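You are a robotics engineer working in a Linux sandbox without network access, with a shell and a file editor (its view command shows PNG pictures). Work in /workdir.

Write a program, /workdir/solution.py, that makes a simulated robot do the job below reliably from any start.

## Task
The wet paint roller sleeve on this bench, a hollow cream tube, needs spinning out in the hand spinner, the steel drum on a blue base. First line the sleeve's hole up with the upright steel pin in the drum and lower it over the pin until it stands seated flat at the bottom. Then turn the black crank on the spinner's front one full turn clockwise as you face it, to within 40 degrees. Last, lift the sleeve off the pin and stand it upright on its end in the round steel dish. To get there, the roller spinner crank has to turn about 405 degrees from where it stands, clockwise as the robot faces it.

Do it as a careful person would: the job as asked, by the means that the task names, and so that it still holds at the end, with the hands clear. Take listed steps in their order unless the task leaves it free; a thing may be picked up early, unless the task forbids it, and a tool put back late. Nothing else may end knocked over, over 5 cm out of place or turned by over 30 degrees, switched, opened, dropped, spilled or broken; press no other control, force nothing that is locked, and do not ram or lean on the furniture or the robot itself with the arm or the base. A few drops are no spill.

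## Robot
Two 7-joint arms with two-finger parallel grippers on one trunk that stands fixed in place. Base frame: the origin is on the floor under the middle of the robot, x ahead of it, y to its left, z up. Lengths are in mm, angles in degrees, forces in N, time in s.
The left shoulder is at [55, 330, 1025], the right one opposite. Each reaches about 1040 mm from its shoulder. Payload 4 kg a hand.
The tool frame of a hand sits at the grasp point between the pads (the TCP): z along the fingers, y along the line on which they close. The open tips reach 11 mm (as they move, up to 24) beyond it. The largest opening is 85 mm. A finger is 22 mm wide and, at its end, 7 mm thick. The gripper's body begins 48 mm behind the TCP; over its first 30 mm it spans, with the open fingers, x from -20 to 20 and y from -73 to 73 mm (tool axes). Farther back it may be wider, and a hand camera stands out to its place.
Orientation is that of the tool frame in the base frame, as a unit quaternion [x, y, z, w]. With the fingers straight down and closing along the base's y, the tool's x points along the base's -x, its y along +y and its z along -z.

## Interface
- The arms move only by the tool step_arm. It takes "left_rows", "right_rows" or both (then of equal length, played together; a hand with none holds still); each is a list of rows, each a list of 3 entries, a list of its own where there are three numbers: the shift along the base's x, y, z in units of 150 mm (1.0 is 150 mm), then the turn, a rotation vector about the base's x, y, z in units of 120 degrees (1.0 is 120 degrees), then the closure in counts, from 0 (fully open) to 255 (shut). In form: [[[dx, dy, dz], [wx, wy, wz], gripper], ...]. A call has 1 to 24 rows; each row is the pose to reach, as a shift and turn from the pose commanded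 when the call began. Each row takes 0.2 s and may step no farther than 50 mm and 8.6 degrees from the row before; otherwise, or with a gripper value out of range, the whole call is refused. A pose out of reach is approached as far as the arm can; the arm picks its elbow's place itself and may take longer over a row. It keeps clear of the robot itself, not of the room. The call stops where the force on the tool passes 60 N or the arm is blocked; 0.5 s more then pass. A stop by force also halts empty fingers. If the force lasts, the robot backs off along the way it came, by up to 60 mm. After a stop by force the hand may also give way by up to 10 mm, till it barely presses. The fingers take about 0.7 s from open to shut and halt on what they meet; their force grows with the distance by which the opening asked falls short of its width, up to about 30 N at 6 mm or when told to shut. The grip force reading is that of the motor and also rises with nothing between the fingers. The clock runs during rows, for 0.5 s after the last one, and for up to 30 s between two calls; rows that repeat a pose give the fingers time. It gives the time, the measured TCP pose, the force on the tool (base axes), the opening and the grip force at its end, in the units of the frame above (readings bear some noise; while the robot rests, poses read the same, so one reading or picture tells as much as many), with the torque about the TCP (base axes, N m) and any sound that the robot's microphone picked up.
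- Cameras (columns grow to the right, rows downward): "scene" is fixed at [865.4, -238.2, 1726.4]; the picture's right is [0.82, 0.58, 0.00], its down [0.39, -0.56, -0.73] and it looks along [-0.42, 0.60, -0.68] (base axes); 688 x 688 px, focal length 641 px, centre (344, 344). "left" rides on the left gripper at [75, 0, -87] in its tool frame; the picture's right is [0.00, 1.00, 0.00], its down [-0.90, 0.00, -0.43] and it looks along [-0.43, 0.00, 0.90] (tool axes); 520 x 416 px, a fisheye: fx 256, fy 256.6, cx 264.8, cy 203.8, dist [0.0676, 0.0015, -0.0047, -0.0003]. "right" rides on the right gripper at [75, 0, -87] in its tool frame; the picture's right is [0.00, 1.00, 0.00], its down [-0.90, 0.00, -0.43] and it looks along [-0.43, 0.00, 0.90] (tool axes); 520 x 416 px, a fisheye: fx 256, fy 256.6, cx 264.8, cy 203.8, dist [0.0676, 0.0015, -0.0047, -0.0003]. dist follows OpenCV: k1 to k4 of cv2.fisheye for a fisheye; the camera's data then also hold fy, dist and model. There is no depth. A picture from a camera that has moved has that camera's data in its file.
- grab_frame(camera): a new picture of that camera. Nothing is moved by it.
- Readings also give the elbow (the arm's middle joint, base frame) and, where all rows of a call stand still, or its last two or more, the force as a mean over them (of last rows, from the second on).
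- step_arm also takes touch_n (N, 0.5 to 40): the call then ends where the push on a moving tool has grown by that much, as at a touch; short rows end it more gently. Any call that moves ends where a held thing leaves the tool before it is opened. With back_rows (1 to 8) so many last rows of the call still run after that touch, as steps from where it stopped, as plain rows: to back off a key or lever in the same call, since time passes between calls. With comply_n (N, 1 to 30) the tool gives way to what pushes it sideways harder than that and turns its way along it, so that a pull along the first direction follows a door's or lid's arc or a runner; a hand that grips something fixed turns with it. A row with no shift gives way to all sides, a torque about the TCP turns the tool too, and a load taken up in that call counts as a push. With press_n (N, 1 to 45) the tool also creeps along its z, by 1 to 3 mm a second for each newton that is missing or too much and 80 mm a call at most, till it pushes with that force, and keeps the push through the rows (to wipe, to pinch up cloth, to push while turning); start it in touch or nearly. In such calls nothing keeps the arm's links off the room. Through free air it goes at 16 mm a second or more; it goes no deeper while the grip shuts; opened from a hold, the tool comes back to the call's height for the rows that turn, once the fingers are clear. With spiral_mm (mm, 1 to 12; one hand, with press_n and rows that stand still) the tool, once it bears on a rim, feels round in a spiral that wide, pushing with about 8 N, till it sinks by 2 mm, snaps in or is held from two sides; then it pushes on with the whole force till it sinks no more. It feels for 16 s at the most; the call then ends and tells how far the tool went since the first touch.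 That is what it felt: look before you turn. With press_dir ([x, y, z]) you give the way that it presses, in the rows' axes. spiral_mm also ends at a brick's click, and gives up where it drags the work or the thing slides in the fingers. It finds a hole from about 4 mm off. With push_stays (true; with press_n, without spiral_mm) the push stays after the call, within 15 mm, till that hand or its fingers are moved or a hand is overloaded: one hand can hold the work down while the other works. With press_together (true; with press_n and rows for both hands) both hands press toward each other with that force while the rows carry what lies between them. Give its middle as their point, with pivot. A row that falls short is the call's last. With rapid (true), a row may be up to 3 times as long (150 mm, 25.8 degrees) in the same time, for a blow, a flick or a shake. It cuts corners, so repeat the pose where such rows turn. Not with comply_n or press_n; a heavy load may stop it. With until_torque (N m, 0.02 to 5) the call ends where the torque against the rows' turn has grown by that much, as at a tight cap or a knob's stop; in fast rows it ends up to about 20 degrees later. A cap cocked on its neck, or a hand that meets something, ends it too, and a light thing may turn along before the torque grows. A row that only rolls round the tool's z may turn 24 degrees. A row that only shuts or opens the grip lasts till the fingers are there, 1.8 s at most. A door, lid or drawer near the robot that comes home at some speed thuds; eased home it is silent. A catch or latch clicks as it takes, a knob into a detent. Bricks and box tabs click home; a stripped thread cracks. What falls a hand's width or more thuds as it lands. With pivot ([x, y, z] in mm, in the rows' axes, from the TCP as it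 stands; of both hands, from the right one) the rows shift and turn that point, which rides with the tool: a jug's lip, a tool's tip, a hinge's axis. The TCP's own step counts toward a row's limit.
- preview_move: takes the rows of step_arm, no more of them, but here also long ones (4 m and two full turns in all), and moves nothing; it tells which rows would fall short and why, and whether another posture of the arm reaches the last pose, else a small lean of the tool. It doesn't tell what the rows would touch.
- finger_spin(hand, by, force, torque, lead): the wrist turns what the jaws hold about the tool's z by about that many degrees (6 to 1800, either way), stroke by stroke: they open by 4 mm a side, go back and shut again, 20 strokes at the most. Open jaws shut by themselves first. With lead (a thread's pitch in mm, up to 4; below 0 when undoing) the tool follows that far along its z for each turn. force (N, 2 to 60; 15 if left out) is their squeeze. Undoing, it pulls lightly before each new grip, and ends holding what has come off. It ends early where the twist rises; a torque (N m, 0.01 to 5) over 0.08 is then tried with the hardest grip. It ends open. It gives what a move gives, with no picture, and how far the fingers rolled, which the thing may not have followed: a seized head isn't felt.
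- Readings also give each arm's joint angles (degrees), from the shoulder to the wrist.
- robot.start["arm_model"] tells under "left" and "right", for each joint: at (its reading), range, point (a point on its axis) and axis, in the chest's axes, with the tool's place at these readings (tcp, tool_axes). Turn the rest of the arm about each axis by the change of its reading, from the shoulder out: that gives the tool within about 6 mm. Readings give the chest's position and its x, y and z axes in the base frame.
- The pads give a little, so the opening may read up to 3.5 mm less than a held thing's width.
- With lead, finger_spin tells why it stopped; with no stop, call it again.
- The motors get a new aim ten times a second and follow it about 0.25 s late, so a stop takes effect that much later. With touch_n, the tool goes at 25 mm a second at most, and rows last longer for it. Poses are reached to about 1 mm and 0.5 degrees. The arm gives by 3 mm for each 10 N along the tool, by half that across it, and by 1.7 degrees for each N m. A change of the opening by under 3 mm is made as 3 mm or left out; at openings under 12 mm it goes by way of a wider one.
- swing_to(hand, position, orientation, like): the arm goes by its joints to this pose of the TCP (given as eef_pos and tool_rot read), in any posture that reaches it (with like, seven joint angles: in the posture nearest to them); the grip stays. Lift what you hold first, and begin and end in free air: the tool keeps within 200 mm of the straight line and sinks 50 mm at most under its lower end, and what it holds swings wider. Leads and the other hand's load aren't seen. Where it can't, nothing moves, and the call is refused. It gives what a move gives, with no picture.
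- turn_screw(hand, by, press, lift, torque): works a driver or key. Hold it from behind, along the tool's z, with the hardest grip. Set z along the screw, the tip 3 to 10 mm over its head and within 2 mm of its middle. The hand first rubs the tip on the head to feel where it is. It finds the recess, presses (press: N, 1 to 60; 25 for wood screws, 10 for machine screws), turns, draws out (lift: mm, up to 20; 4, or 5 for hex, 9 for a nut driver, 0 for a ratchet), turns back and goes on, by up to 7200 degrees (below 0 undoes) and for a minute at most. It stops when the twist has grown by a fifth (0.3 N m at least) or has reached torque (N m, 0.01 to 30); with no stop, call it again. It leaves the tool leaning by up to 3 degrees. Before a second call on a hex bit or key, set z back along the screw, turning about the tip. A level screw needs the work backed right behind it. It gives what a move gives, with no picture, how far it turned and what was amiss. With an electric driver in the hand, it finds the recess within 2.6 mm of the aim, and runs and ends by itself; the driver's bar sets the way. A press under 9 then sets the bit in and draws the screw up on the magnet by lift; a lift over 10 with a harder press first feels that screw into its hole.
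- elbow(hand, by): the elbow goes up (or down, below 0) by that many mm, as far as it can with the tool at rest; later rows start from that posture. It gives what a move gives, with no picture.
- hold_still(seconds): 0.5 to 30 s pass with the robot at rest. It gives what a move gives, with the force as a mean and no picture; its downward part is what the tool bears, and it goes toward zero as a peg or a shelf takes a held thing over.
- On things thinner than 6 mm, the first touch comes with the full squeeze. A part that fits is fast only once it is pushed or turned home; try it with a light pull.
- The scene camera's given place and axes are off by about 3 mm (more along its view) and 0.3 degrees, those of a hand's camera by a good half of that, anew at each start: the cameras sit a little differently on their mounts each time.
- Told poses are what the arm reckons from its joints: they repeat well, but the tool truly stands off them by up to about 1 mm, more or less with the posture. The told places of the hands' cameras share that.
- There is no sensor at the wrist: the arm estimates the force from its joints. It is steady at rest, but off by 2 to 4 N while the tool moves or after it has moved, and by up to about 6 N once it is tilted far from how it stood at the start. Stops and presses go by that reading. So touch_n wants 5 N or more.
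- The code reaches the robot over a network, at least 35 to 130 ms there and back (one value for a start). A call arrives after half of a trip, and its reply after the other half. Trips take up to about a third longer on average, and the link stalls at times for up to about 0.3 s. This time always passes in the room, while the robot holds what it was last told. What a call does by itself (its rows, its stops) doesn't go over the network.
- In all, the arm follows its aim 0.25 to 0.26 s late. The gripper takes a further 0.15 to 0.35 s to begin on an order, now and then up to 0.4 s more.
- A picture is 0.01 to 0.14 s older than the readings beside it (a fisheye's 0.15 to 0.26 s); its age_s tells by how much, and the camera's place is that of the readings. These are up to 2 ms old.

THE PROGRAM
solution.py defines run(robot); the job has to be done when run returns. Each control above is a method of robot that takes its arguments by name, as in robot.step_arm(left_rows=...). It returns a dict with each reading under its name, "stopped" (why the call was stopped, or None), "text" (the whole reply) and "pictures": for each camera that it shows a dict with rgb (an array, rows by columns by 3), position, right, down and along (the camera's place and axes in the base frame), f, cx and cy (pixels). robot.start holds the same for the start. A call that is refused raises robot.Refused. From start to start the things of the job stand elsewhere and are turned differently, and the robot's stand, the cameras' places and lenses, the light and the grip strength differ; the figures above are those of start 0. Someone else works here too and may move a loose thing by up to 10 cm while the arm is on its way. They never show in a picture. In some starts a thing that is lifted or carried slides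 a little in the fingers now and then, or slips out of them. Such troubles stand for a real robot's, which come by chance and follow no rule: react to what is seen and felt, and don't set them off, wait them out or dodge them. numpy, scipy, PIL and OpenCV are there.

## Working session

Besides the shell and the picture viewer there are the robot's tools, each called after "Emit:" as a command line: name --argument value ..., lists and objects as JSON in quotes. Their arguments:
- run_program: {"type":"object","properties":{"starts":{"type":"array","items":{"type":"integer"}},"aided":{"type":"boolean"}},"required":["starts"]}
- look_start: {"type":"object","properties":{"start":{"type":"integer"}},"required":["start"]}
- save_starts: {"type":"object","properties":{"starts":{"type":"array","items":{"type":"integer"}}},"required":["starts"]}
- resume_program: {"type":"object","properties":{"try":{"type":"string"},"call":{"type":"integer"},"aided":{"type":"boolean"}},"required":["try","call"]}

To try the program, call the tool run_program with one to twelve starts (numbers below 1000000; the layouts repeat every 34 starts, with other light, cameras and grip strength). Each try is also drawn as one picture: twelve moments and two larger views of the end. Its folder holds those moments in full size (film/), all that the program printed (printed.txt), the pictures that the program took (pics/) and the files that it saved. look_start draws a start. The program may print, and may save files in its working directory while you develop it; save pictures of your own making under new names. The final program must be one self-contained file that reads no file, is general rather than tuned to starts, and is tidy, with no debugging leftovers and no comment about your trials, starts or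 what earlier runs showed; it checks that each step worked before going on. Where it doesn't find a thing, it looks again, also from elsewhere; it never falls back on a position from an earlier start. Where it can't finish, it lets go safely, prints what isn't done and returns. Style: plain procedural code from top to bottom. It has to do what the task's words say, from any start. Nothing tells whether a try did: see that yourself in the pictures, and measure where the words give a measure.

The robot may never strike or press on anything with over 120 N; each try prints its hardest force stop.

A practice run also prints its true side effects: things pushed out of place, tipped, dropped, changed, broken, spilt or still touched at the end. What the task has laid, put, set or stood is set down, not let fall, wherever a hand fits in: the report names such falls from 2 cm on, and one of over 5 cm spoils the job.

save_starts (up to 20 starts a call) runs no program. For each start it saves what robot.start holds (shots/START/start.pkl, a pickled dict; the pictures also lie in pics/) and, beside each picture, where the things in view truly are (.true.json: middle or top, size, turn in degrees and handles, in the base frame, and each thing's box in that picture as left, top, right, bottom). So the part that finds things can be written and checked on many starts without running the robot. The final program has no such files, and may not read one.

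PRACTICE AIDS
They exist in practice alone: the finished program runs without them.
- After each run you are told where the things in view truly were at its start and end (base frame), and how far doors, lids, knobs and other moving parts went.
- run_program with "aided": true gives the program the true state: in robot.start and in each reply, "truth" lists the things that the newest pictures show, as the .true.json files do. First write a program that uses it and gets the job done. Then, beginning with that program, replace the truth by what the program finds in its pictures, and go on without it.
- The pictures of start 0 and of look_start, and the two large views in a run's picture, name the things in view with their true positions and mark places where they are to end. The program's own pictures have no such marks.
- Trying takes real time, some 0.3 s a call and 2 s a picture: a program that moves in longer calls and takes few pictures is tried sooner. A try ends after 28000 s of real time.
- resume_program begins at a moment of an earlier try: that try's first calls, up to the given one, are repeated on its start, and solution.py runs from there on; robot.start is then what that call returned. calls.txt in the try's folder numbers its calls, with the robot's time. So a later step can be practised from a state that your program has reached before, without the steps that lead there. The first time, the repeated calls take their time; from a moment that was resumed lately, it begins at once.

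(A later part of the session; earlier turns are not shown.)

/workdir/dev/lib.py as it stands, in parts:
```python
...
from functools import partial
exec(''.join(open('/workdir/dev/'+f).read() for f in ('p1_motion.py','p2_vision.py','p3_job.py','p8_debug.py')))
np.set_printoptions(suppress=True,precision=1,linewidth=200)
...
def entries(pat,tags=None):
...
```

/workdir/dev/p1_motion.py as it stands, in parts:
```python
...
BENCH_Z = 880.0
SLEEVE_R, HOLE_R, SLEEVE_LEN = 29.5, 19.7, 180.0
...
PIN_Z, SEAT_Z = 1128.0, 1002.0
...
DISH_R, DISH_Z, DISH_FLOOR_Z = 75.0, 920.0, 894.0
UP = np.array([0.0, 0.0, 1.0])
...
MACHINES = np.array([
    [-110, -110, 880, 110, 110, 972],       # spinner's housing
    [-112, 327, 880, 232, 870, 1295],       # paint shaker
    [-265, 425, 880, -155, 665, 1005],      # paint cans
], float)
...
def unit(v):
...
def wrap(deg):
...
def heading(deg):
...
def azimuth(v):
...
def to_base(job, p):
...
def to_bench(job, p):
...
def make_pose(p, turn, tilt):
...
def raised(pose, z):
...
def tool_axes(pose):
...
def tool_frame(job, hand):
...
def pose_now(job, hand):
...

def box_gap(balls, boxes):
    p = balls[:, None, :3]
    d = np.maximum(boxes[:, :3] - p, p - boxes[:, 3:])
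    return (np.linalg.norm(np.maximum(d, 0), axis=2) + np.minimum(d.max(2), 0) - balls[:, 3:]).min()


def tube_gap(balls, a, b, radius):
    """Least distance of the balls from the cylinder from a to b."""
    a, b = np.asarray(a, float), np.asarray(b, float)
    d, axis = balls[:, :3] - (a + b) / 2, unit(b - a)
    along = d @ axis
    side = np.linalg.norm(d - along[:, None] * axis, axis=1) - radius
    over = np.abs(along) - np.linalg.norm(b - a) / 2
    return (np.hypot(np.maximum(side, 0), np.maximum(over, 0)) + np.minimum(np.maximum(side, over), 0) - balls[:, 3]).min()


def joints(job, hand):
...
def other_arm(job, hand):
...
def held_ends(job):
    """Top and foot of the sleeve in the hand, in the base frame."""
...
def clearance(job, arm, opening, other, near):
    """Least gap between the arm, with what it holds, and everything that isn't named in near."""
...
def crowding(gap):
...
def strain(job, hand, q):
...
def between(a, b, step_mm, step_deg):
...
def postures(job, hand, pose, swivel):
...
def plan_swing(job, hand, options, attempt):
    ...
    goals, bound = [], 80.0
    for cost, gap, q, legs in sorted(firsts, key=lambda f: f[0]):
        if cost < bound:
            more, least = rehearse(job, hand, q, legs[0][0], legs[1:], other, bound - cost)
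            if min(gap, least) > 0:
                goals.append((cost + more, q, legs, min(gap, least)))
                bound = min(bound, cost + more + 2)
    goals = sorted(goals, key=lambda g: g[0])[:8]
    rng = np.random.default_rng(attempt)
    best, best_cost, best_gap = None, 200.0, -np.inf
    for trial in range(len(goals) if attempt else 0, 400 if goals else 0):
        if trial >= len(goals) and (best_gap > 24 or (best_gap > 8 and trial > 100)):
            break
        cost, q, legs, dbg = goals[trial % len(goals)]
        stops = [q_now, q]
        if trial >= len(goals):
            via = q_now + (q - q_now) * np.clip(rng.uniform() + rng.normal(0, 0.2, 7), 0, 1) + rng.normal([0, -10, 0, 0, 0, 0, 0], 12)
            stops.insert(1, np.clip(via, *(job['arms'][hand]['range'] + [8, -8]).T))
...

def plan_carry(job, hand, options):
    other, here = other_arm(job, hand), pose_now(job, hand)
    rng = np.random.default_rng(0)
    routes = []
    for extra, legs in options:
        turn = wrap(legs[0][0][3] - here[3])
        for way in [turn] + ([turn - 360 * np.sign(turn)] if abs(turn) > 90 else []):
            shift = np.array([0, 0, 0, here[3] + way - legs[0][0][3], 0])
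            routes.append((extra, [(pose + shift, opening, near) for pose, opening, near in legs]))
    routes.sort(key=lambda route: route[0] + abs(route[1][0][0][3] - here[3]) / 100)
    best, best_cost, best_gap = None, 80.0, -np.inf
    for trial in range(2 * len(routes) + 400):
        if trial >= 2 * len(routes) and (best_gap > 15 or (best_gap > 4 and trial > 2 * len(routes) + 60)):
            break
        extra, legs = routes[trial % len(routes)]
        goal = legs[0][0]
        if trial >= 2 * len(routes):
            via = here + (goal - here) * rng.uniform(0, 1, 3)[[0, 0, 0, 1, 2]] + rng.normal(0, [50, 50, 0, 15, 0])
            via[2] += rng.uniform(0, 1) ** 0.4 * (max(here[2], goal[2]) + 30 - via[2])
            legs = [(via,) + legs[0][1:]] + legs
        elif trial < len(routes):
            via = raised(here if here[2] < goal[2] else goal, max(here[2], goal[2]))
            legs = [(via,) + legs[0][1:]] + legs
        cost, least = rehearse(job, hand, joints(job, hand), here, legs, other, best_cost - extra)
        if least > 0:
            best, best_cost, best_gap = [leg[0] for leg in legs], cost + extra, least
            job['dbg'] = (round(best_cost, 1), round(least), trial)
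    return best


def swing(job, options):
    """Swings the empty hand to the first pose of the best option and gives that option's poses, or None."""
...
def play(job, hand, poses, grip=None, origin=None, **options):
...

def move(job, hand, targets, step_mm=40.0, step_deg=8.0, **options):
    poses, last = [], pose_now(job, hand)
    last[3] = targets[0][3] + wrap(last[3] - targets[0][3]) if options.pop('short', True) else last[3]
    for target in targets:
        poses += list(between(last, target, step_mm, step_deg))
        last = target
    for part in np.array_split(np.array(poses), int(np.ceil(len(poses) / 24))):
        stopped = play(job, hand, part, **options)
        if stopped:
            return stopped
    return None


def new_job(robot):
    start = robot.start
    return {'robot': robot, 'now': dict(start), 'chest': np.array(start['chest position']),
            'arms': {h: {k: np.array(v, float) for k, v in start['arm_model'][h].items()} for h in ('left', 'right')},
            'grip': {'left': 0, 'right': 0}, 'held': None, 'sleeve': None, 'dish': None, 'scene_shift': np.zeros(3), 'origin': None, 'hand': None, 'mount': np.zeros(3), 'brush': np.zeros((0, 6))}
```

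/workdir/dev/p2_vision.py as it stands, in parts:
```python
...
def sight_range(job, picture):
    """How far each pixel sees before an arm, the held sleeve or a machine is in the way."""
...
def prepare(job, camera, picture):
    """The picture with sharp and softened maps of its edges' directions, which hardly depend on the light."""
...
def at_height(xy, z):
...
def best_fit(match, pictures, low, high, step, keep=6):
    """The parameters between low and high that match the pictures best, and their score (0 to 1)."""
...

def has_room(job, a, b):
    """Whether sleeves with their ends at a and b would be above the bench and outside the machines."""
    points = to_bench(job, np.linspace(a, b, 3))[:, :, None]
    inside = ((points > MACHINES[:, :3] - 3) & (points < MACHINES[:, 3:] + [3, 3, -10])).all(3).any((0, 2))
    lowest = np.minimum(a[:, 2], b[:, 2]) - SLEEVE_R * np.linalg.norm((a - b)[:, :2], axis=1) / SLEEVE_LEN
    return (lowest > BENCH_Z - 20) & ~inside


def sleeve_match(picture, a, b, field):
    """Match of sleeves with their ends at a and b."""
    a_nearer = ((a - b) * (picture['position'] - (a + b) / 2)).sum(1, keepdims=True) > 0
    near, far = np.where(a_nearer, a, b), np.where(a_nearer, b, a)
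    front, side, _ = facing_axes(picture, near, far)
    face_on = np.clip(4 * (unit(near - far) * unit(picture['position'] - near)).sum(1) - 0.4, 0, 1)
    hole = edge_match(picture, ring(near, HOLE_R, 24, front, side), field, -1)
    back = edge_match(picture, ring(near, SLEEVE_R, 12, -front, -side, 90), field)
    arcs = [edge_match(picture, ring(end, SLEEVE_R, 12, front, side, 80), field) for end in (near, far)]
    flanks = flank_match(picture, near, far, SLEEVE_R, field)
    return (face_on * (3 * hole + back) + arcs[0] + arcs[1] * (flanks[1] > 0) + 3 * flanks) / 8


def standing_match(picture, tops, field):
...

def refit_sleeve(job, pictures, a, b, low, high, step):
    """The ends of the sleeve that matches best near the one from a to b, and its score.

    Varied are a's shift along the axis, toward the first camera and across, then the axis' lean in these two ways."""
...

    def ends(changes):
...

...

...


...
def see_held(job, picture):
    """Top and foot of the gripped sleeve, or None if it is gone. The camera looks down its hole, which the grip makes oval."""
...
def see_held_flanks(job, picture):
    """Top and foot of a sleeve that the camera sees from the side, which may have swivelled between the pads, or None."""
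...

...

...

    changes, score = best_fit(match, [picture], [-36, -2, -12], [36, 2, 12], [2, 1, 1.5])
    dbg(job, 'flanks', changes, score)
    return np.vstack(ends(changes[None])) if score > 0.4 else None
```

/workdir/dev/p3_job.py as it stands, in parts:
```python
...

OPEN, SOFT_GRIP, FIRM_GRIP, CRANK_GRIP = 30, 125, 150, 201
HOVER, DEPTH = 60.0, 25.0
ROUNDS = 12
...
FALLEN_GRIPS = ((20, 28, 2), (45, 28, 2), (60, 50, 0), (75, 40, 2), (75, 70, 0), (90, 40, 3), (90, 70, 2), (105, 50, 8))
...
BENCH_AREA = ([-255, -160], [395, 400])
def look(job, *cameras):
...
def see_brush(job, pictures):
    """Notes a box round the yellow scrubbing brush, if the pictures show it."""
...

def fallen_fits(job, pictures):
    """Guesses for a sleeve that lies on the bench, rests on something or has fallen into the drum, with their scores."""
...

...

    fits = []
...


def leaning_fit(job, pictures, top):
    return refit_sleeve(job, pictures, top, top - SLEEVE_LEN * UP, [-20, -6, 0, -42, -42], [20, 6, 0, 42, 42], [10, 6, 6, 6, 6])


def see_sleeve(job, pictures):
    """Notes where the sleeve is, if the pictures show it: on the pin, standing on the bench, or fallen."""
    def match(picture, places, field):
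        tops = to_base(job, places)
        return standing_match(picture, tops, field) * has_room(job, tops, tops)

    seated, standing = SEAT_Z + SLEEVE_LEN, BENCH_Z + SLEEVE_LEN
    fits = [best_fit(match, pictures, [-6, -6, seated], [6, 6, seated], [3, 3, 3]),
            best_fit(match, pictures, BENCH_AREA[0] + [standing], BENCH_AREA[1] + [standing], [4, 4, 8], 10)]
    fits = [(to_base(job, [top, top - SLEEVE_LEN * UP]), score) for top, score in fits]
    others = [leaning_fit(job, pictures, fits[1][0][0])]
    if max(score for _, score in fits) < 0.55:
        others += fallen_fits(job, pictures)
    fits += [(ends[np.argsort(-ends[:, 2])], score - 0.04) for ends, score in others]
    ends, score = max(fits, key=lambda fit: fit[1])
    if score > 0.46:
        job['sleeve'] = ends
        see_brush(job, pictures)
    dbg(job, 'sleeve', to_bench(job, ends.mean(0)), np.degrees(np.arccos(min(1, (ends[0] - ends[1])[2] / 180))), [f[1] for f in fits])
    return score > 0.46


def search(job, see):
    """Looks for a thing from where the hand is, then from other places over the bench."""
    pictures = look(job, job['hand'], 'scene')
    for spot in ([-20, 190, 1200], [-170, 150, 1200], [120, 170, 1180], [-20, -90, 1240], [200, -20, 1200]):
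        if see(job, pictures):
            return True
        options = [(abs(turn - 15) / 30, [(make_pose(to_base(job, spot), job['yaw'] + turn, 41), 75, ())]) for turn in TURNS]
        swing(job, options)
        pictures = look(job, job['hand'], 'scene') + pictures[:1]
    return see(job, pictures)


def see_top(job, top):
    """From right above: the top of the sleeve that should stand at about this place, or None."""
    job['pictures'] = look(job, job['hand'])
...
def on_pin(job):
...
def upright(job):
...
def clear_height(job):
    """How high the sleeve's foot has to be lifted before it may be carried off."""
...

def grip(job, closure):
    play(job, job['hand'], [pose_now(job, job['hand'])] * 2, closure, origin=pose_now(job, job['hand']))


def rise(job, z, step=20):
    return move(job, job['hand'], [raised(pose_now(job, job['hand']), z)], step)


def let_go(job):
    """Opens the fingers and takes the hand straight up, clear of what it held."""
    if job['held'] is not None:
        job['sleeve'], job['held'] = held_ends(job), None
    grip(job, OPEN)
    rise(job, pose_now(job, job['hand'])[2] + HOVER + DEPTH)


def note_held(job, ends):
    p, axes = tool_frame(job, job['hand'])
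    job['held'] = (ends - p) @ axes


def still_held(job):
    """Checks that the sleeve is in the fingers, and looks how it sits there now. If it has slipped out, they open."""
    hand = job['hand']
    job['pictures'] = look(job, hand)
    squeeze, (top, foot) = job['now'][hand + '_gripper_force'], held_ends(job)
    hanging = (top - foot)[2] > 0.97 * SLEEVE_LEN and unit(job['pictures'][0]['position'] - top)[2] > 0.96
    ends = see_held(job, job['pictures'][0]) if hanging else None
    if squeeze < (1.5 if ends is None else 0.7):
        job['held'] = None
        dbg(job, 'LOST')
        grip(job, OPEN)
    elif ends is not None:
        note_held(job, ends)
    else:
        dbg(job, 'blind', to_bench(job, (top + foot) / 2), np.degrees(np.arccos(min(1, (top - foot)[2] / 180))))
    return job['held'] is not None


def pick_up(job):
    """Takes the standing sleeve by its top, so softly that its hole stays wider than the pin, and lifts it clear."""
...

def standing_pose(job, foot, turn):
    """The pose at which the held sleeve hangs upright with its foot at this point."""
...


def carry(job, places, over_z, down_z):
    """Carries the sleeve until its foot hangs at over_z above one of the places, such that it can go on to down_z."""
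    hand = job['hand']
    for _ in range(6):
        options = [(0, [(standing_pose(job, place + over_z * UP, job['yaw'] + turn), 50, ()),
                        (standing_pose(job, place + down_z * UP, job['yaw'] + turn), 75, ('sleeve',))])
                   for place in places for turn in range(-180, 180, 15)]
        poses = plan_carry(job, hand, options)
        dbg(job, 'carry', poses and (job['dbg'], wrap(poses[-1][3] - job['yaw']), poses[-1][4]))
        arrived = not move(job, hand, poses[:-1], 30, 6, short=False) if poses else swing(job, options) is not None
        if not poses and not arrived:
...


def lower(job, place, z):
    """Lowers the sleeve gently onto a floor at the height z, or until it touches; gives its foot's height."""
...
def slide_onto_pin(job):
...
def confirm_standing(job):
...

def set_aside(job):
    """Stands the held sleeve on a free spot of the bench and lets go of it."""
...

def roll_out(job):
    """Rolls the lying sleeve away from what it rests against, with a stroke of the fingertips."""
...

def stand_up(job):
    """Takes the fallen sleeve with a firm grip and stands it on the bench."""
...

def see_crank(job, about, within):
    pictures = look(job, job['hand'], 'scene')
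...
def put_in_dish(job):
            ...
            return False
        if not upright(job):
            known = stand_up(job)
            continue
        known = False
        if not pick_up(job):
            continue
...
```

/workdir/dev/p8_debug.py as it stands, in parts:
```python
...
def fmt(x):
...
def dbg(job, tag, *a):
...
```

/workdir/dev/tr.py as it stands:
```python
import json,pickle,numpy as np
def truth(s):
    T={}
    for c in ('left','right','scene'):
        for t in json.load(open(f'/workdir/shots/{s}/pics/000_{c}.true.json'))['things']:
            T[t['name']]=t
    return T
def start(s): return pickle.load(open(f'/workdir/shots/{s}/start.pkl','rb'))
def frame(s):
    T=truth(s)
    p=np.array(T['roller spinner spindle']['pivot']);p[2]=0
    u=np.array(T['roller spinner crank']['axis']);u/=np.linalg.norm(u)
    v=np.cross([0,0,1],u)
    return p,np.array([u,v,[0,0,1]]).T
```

```bash
cd /workdir/dev && python3 - <<'E'
s=open('p1_motion.py').read()
a=s.index('def box_gap');b=s.index('def tube_gap')
s=s[:a]+'''def box_distances(points, boxes):
    """For each point, its distance from the nearest box; below zero inside of one."""
    d = np.maximum(boxes[:, :3] - points[..., None, :], points[..., None, :] - boxes[:, 3:])
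    return (np.linalg.norm(np.maximum(d, 0), axis=-1) + np.minimum(d.max(-1), 0)).min(-1)


def box_gap(balls, boxes):
    return (box_distances(balls[:, :3], boxes) - balls[:, 3]).min()


'''+s[b:]
s=s.replace("def plan_carry(job, hand, options):","def plan_carry(job, hand, options, attempt):").replace("""    rng = np.random.default_rng(0)
    routes""","""    rng = np.random.default_rng(attempt)
    routes""")
a=s.index('def move(');b=s.index('def new_job')
s=s[:a]+'''def move(job, hand, targets, step_mm=40.0, step_deg=8.0, **options):
    """Moves the hand on straight lines through the targets, and tells whether it has arrived."""
    poses, last = [], pose_now(job, hand)
    last[3] = targets[0][3] + wrap(last[3] - targets[0][3]) if options.pop('short', True) else last[3]
    for target in targets:
        poses += list(between(last, target, step_mm, step_deg))
        last = target
    for part in np.array_split(np.array(poses), int(np.ceil(len(poses) / 24))):
        stopped = play(job, hand, part, **options)
        p, axes = tool_frame(job, hand)
        if stopped or np.linalg.norm(p - part[-1, :3]) > 8 or np.abs(axes - tool_axes(part[-1])).max() > 0.035:
            if not stopped: dbg(job, 'SHORT', p - part[-1, :3], np.abs(axes - tool_axes(part[-1])).max(), joints(job, hand))
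            return False
    return True


'''+s[b:]
open('p1_motion.py','w').write(s)

s=open('p2_vision.py').read()
a=s.index('def has_room');b=s.index('def sleeve_match')
s=s[:a]+'''def has_room(job, a, b):
    """Whether sleeves with their ends at a and b would be above the bench, and neither in a machine nor behind one."""
    points = to_bench(job, np.array([0.85 * a + 0.15 * b, 0.15 * a + 0.85 * b]))
    lowest = np.minimum(a[:, 2], b[:, 2]) - SLEEVE_R * np.linalg.norm((a - b)[:, :2], axis=1) / SLEEVE_LEN
    behind = (points[..., :2] > MACHINES[1, :2]).all((0, 2))
    return (lowest > BENCH_Z - 12) & (box_distances(points, MACHINES).min(0) > 12) & ~behind


'''+s[b:]
s=s.replace('''def refit_sleeve''','''def resting_ends(job, places):
    """The ends of sleeves that rest on the bench, from rows of the middle's u and v, a heading and a lean."""
    way, lean = np.radians(places[:, 2:].T)
    half = SLEEVE_LEN / 2 * np.c_[np.cos(way) * np.sin(lean), np.sin(way) * np.sin(lean), np.cos(lean)]
    middle = at_height(places, BENCH_Z + (SLEEVE_R - 2) * np.sin(lean) + np.abs(half[:, 2]))
    return to_base(job, middle + half), to_base(job, middle - half)


def resting_match(job, picture, places, field):
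    """Match of sleeves that lie on the bench or lean on a machine."""
    tops, feet = resting_ends(job, places)
    likely = (places[:, 3] > 70) | (box_distances(to_bench(job, tops), MACHINES) < 65)
    likely[likely] = has_room(job, tops[likely], feet[likely])
    match = np.zeros((2, len(places)))
    if likely.any():
        match[:, likely] = sleeve_match(picture, tops[likely], feet[likely], field)
    return match


def refit_sleeve''')
s=s.replace("best_fit(match, [picture], [-36, -2, -12], [36, 2, 12], [2, 1, 1.5])","best_fit(match, [dict(picture, range=sight_range(dict(job, held=None), picture))],\n                              [-36, -2, -6], [36, 2, 9], [2, 1, 1.5])")
s=s.replace("return np.vstack(ends(changes[None])) if score > 0.4 else None","return np.vstack(ends(changes[None])) if score > 0.46 else None")
open('p2_vision.py','w').write(s)

s=open('p3_job.py').read()
a=s.index('def fallen_fits');b=s.index('def search')
s=s[:a]+'''def leaning_fit(job, pictures, top):
    """The best fit of a sleeve that has its top at about this place and may lean."""
    return refit_sleeve(job, pictures, top, top - SLEEVE_LEN * UP, [-20, -6, 0, -42, -42], [20, 6, 0, 42, 42], [10, 6, 6, 6, 6])


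def fallen_fits(job, pictures):
    """Fits of a sleeve that lies on the bench, leans on something or has fallen into the drum.

    Each is guessed from one picture and then fitted to all of them."""
    match, (low, high), fits = partial(resting_match, job), BENCH_AREA, []
    for index, picture in enumerate(pictures[:2]):
        views = pictures[index:] + pictures[:index]
        lying = best_fit(match, [picture], low + [0, 90], high + [171, 90], [8, 8, 9, 9], 30)[0]
        fits.append(refit_sleeve(job, views, *np.vstack(resting_ends(job, lying[None])),
                                 [-100, 0, 0, 0, 0], [280, 24, 0, 180, 0], [5, 12, 6, 3, 3]))
        leaning = best_fit(match, [picture], low + [0, 32], high + [348, 60], [8, 8, 12, 14], 30)[0]
        fits.append(refit_sleeve(job, views, *np.vstack(resting_ends(job, leaning[None])),
                                 [-30, -30, 0, -12, 0], [30, 30, 0, 12, 0], [5, 5, 6, 3, 3]))
        top = job['origin'] + (SEAT_Z + SLEEVE_LEN) * UP
        top = best_fit(standing_match, [picture], top - [110, 110, 30], top + [110, 110, 0], [5, 5, 15])[0]
        fits.append(leaning_fit(job, views, top))
    return fits


def see_sleeve(job, pictures):
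    """Notes where the sleeve is, if the pictures show it: on the pin, standing on the bench, or fallen."""
    def match(picture, places, field):
        tops = to_base(job, places)
        return standing_match(picture, tops, field) * has_room(job, tops, tops)

    seated, standing = SEAT_Z + SLEEVE_LEN, BENCH_Z + SLEEVE_LEN
    fits = [best_fit(match, pictures, [-6, -6, seated], [6, 6, seated], [3, 3, 3]),
            best_fit(match, pictures, BENCH_AREA[0] + [standing], BENCH_AREA[1] + [standing], [4, 4, 8], 10)]
    fits = [(to_base(job, [top, top - SLEEVE_LEN * UP]), score) for top, score in fits]
    others = [leaning_fit(job, pictures, fits[1][0][0])]
    if max(score for _, score in fits) < 0.55:
        others += fallen_fits(job, pictures)
    fits += [(ends[np.argsort(-ends[:, 2])], score - 0.04) for ends, score in others]
    ends, score = max(fits, key=lambda fit: fit[1])
    if score > 0.46:
        job['sleeve'] = ends
        see_brush(job, pictures)
    dbg(job, 'sleeve', to_bench(job, ends.mean(0)), np.degrees(np.arccos(min(1, (ends[0] - ends[1])[2] / 180))), [f[1] for f in fits])
    return score > 0.46


'''+s[b:]
s=s.replace("30, 125, 150, 201","30, 131, 156, 201")

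a=s.index('def grip(');b=s.index('def standing_pose')
s=s[:a]+'''def grip(job, closure):
    here = pose_now(job, job['hand'])
    play(job, job['hand'], [here] * 2, closure, origin=here)


def squeeze(job):
    return job['now'][job['hand'] + '_gripper_force']


def grip_is_steady(job):
    """Whether the fingers rest on something, rather than on nothing or on a sleeve that keeps springing back."""
    forces = []
    for _ in range(3):
        job['now'].update(job['robot'].hold_still(seconds=0.5))
        forces.append(squeeze(job))
    if not (min(forces) > 2 and np.ptp(forces) < 3): dbg(job, 'UNSTEADY', forces)
    return min(forces) > 2 and np.ptp(forces) < 3


def rise(job, z, step=20):
    return move(job, job['hand'], [raised(pose_now(job, job['hand']), z)], step)


def let_go(job):
    """Opens the fingers and takes the hand straight up, clear of what it held."""
    job['sleeve'], job['held'] = held_ends(job), None
    grip(job, OPEN)
    rise(job, job['sleeve'][:, 2].max() + HOVER)


def note_held(job, ends):
    p, axes = tool_frame(job, job['hand'])
    job['held'] = (ends - p) @ axes


def still_held(job):
    """Checks that the sleeve is in the fingers, and looks how it hangs there now. If it has slipped out, they open."""
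    hand = job['hand']
    job['pictures'] = look(job, hand)
    if squeeze(job) < 2:
        grip(job, job['grip'][hand] + 9)
        job['pictures'] = look(job, hand)
    if squeeze(job) < 2:
        job['held'] = None
        dbg(job, 'LOST')
        grip(job, OPEN)
        return False
    (top, foot), picture = held_ends(job), job['pictures'][0]
    if (top - foot)[2] > 0.97 * SLEEVE_LEN:
        ends = see_held(job, picture) if unit(picture['position'] - top)[2] > 0.96 else None
        ends = see_held_flanks(job, picture) if ends is None else ends
        if ends is not None:
            note_held(job, ends)
    return True


def close_on_top(job, top):
    """With the fingers beside the standing sleeve's top, centres them on it and shuts them until their grip is steady."""
    hand = job['hand']
    for closure in (SOFT_GRIP, SOFT_GRIP + 1, SOFT_GRIP + 2):
        top, here = see_top(job, top), pose_now(job, hand)
        if top is None or np.linalg.norm((top - here[:3])[:2]) > 15:
            break
        move(job, hand, [make_pose(top - DEPTH * UP, *here[3:])])
        grip(job, closure)
        if grip_is_steady(job):
            job['sleeve'] = np.array([top, top - SLEEVE_LEN * UP])
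            note_held(job, job['sleeve'])
            return True
        grip(job, OPEN)
    return False


def pick_up(job):
    """Takes the standing sleeve by its top, so softly that its hole stays as wide as the pin, and lifts it clear."""
    hand, top, foot_z = job['hand'], job['sleeve'][0], clear_height(job)
    heights = ((top[2] + HOVER, 75, ()), (top[2] - DEPTH, 75, ('sleeve',)), (foot_z + SLEEVE_LEN - DEPTH, 50, ('sleeve',)))
    poses = swing(job, [(abs(tilt - 41) / 5, [(make_pose([*top[:2], z], job['yaw'] + turn, tilt), opening, near)
                                              for z, opening, near in heights])
                        for turn in TURNS for tilt in (41, 35, 48)])
    top = see_top(job, top) if poses else None
    if top is None:
        return False
    pose = make_pose(top - DEPTH * UP, *poses[0][3:])
    if not (move(job, hand, [raised(pose, top[2] + 35)], 15) and move(job, hand, [pose], 10, touch_n=9)
            and close_on_top(job, top)):
        rise(job, poses[0][2])
        return False
    for _ in range(5):
        rise(job, pose_now(job, hand)[2] + foot_z - held_ends(job)[1, 2])
        if not still_held(job):
            return False
        if held_ends(job)[1, 2] > foot_z - 6:
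            break
    return True


'''+s[b:]

s=s.replace("""    for _ in range(6):
        options = [(0, [(standing_pose""","""    for attempt in range(6):
        options = [(0, [(standing_pose""")
s=s.replace("poses = plan_carry(job, hand, options)","poses = plan_carry(job, hand, options, attempt) if attempt < 4 else None")
s=s.replace("arrived = not move(job,","arrived = move(job,")

a=s.index('def set_aside');b=s.index('def roll_out')
s=s[:a]+'''def free_spots(job):
    """Places between the spinner and the paint shaker where the sleeve can be stood."""
    spots = np.array([[u, 225, BENCH_Z] for u in range(160, -121, -70)], float)
    places = to_base(job, spots[box_distances(spots, np.vstack([MACHINES, job['brush']])) > 70]) * [1, 1, 0]
    return [place for place in places if job['dish'] is None or np.linalg.norm(place - job['dish']) > DISH_R + 45][:3]


def set_aside(job):
    """Stands the held sleeve on a free spot of the bench, or else puts it on what is below, and lets go of it."""
    hand, places = job['hand'], free_spots(job)
    if places and carry(job, places, BENCH_Z + 45, BENCH_Z):
        place = min(places, key=lambda place: np.linalg.norm(place - held_ends(job)[0]))
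        move(job, hand, [standing_pose(job, place + (BENCH_Z + 25) * UP, pose_now(job, hand)[3])], 10, 3)
        for _ in range(3):
            if lower(job, place, BENCH_Z) < BENCH_Z + 12:
                break
    elif job['held'] is not None:
        move(job, hand, [raised(pose_now(job, hand), BENCH_Z + 24)], 20, touch_n=9)
    if job['held'] is not None:
        let_go(job)


def standing_cost(job, slant, depth):
    """How awkward it is to stand the sleeve on a free spot with this grip."""
    hand, other = job['hand'], other_arm(job, job['hand'])
    poses = [make_pose(place + (BENCH_Z + SLEEVE_LEN - depth) * UP, job['yaw'] + turn, slant)
             for place in free_spots(job) for turn in range(-180, 180, 15)]
    return min((crowding(clearance(job, arm, 75, other, ('sleeve',))) + strain(job, hand, q)
                for pose in poses for q, arm in postures(job, hand, pose, 0)), default=np.inf)


'''+s[b:]

a=s.index('def stand_up')
s=s[:a]+'''def fallen_options(job):
    """The ways to reach for the fallen sleeve, grip it and lift it."""
    lift, options = clear_height(job) - job['sleeve'][1, 2] + 25, []
    for (slant, depth, extra), sign in product(FALLEN_GRIPS, (1, -1)):
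        extra += standing_cost(job, sign * slant, depth) + 2 * (1 - sign)
        for ends, turn in product((job['sleeve'], job['sleeve'][::-1]), range(0, 360, 12)):
            axis = unit(ends[0] - ends[1])
            turn += azimuth(axis)
            lean, skew = np.degrees(np.arctan2(axis @ heading(turn), axis[2])), abs(axis @ heading(turn + 90))
            pose = make_pose(ends[0] - depth * axis + 2 * UP, turn, sign * slant - lean)
            if abs(pose[4]) < 70 and axis[2] > -0.3 and skew < 0.22:
                before = make_pose(pose[:3] - 85 * tool_axes(pose)[:, 2], *pose[3:])
                options.append((extra + 25 * skew, [(before, 72, ()), (pose, 72, ('sleeve',)),
                                                    (raised(pose, pose[2] + lift), 45, ('sleeve',))]))
    return options


def stand_up(job):
    """Takes the fallen sleeve with a firm grip and stands it on the bench, or first rolls it to where that can be done."""
    hand = job['hand']
    poses = swing(job, fallen_options(job))
    if poses is None:
        if job['sleeve'][0, 2] < BENCH_Z + 70:
            roll_out(job)
        return
    before, pose, lifted = poses
    ends = job['sleeve'][np.argsort(np.linalg.norm(job['sleeve'] - pose[:3], axis=1))]
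    seen, score = refit_sleeve(job, look(job, hand, 'scene'), *ends, [-12, -12, -9, -6, -4], [12, 12, 9, 6, 4], [4, 6, 3, 3, 2])
    share = np.linalg.norm(ends[0] - pose[:3]) / SLEEVE_LEN
    dbg(job, 'refit', score, seen - ends, share * 180)
    if score < 0.42:
        return
    shift = np.r_[[1 - share, share] @ (seen - ends), 0, 0]
    shift[2] = max(shift[2], BENCH_Z + SLEEVE_R - pose[2])
    move(job, hand, [(before + pose) / 2 + shift, pose + shift], 10, touch_n=12)
    if np.linalg.norm((pose + shift - pose_now(job, hand))[:3]) > 8:
        move(job, hand, [before], 15)
        return
    grip(job, FIRM_GRIP)
    note_held(job, seen)
    job['held'][:, 1] = 0
    job['held'] *= SLEEVE_LEN / np.linalg.norm(job['held'][0] - job['held'][1])
    rise(job, lifted[2], 15)
    if still_held(job):
        set_aside(job)


def take(job):
    """Picks the sleeve up, ready to be set down on its end. One that can't be taken so is stood on a free spot first."""
    if upright(job):
        return pick_up(job)
    stand_up(job)
    return False


# ---------------------------------------------------------------- the steps of the job

def put_on_pin(job):
    known = see_sleeve(job, job['pictures'])
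    for _ in range(ROUNDS):
        if not known and not search(job, see_sleeve):
            return False
        if on_pin(job):
            return True
        known = (take(job) and carry(job, [job['origin']], PIN_Z + 20, SEAT_Z) and slide_onto_pin(job)
                 and confirm_standing(job))
        if job['held'] is not None:
            set_aside(job)
    return False


'''+s[s.index('def see_crank'):]
s=s.replace("""        if not upright(job):
            known = stand_up(job)
            continue
        known = False
        if not pick_up(job):""","""        known = False
        if not take(job):""")
open('p3_job.py','w').write(s)
E
cat > t_fall2.py <<'E'
from lib import *
import lib
from multiprocessing import Pool
def one(pat):
  P=[];last=None;old=[];O=[];done=False
  lib.dbg=lambda j,t,*a:O.append(a) if t=='sleeve' else 0
  for name,tag,c,job,p,T in entries(pat,('search',)):
    P.append(prepare(job,c,p))
    if c=='scene':
        S=T['wet roller sleeve'];cen=to_bench(job,S['centre'])
        if last is None or np.linalg.norm(cen-last)>5: old=[];done=False
        last=cen
        if not done and 5<S['tilt']<175:
            t=time.time();done=see_sleeve(job,P+old);e=np.linalg.norm(O[-1][0]-cen)
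            print(name,cen,S['tilt'],'err %.0f'%e,'OK ' if done else '-- ',fmt(O[-1][2]),round(time.time()-t),flush=True)
        old=P[:1];P=[]
with Pool(2) as p: p.map(one,sys.argv[1:],1)
E
python3 t_fall2.py 015_start9 015_start10 015_start15 015_start16 '014*' 011_start7
```

```text
015:9#8 [-134.2  124.9  928. ] 77 err 3 --  (0.10 0.21 0.17 0.46 0.41 0.18 0.31 0.23 0.17) 13
015:10#8 [130.3 236.7 907. ] 90 err 2 OK  (0.07 0.26 0.17 0.57 0.31 0.17 0.55 0.24 0.16) 13
015:10#18 [ 70.8 237.5 962. ] 134 err 1 OK  (0.09 0.27 0.23 0.59 0.59 0.17 0.29 0.59 0.17) 13
015:9#10 [-134.2  124.9  928. ] 77 err 2 OK  (0.07 0.20 0.15 0.54 0.24 0.20 0.28 0.15 0.19) 16
015:10#44 [ 69.6 223.4 907. ] 90 err 2 OK  (0.07 0.27 0.21 0.65 0.65 0.15 0.42 0.63 0.17) 13
015:9#25 [ 86.6 230.4 907. ] 90 err 3 OK  (0.11 0.21 0.20 0.61 0.61 0.30 0.61 0.20 0.19) 13
015:15#8 [ 79.4 143.9 971. ] 32 err 2 OK  (0.10 0.36 0.63 0.28 0.63 0.20 0.36 0.38 0.28) 13
015:9#27 [ 70.7 220.2 907. ] 90 err 2 OK  (0.07 0.23 0.27 0.59 0.23 0.23 0.59 0.17 0.15) 14
015:15#50 [137.8 246.3 965. ] 42 err 3 OK  (0.07 0.30 0.27 0.29 0.49 0.24 0.37 0.35 0.27) 14
015:9#29 [ 40.1 191.9 907. ] 90 err 1 OK  (0.08 0.23 0.24 0.53 0.26 0.16 0.53 0.26 0.23) 14
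015:16#10 [137.8 155.3 907. ] 90 err 4 OK  (0.03 0.21 0.25 0.55 0.20 0.16 0.55 0.32 0.25) 14
015:9#39 [ 68.2 269.2 907. ] 90 err 4 OK  (0.09 0.19 0.15 0.52 0.51 0.22 0.51 0.16 0.17) 14
015:16#20 [-184.1  107.3  938. ] 111 err 11 --  (0.04 0.19 0.31 0.26 0.27 0.19 0.46 0.26 0.29) 13
014:10#8 [225.4 291.9 907. ] 90 err 2 OK  (0.04 0.27 0.19 0.55 0.14 0.21 0.55 0.21 0.18) 13
014:12#14 [232.9 130.4 925. ] 78 err 4 OK  (0.05 0.32 0.22 0.60 0.30 0.17 0.60 0.24 0.21) 13
015:16#22 [-184.1  107.3  938. ] 111 err 11 OK  (0.03 0.20 0.20 0.23 0.19 0.13 0.46 0.19 0.25) 16
014:12#28 [139.4 242.  907. ] 90 err 0 OK  (0.04 0.27 0.18 0.58 0.26 0.21 0.58 0.21 0.24) 14
015:16#35 [  27.1   51.  1090. ] 172 err 5 OK  (0.03 0.41 0.45 0.28 0.27 0.67 0.49 0.26 0.49) 13
014:12#42 [201.8 153.  907. ] 90 err 2 OK  (0.03 0.27 0.25 0.61 0.61 0.17 0.61 0.25 0.24) 13
015:16#45 [281.4 256.8 909. ] 90 err 9 OK  (0.04 0.18 0.22 0.52 0.14 0.20 0.52 0.29 0.24) 13
014:15#8 [ 81.3 135.9 974. ] 20 err 1 OK  (0.10 0.52 0.63 0.26 0.62 0.18 0.37 0.37 0.29) 13
015:16#53 [ 47.6 209.  907. ] 90 err 4 OK  (0.01 0.21 0.17 0.62 0.62 0.21 0.62 0.34 0.27) 14
015:16#63 [ 76.5 226.1 907. ] 90 err 10 OK  (0.02 0.25 0.21 0.61 0.60 0.18 0.60 0.59 0.23) 13
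014:9#8 [-88.  241.1 907. ] 90 err 4 OK  (0.08 0.26 0.28 0.48 0.49 0.17 0.27 0.30 0.18) 13
011:7#8 [290.   49.8 907. ] 90 err 3 OK  (0.08 0.23 0.32 0.57 0.20 0.28 0.57 0.35 0.22) 13
```

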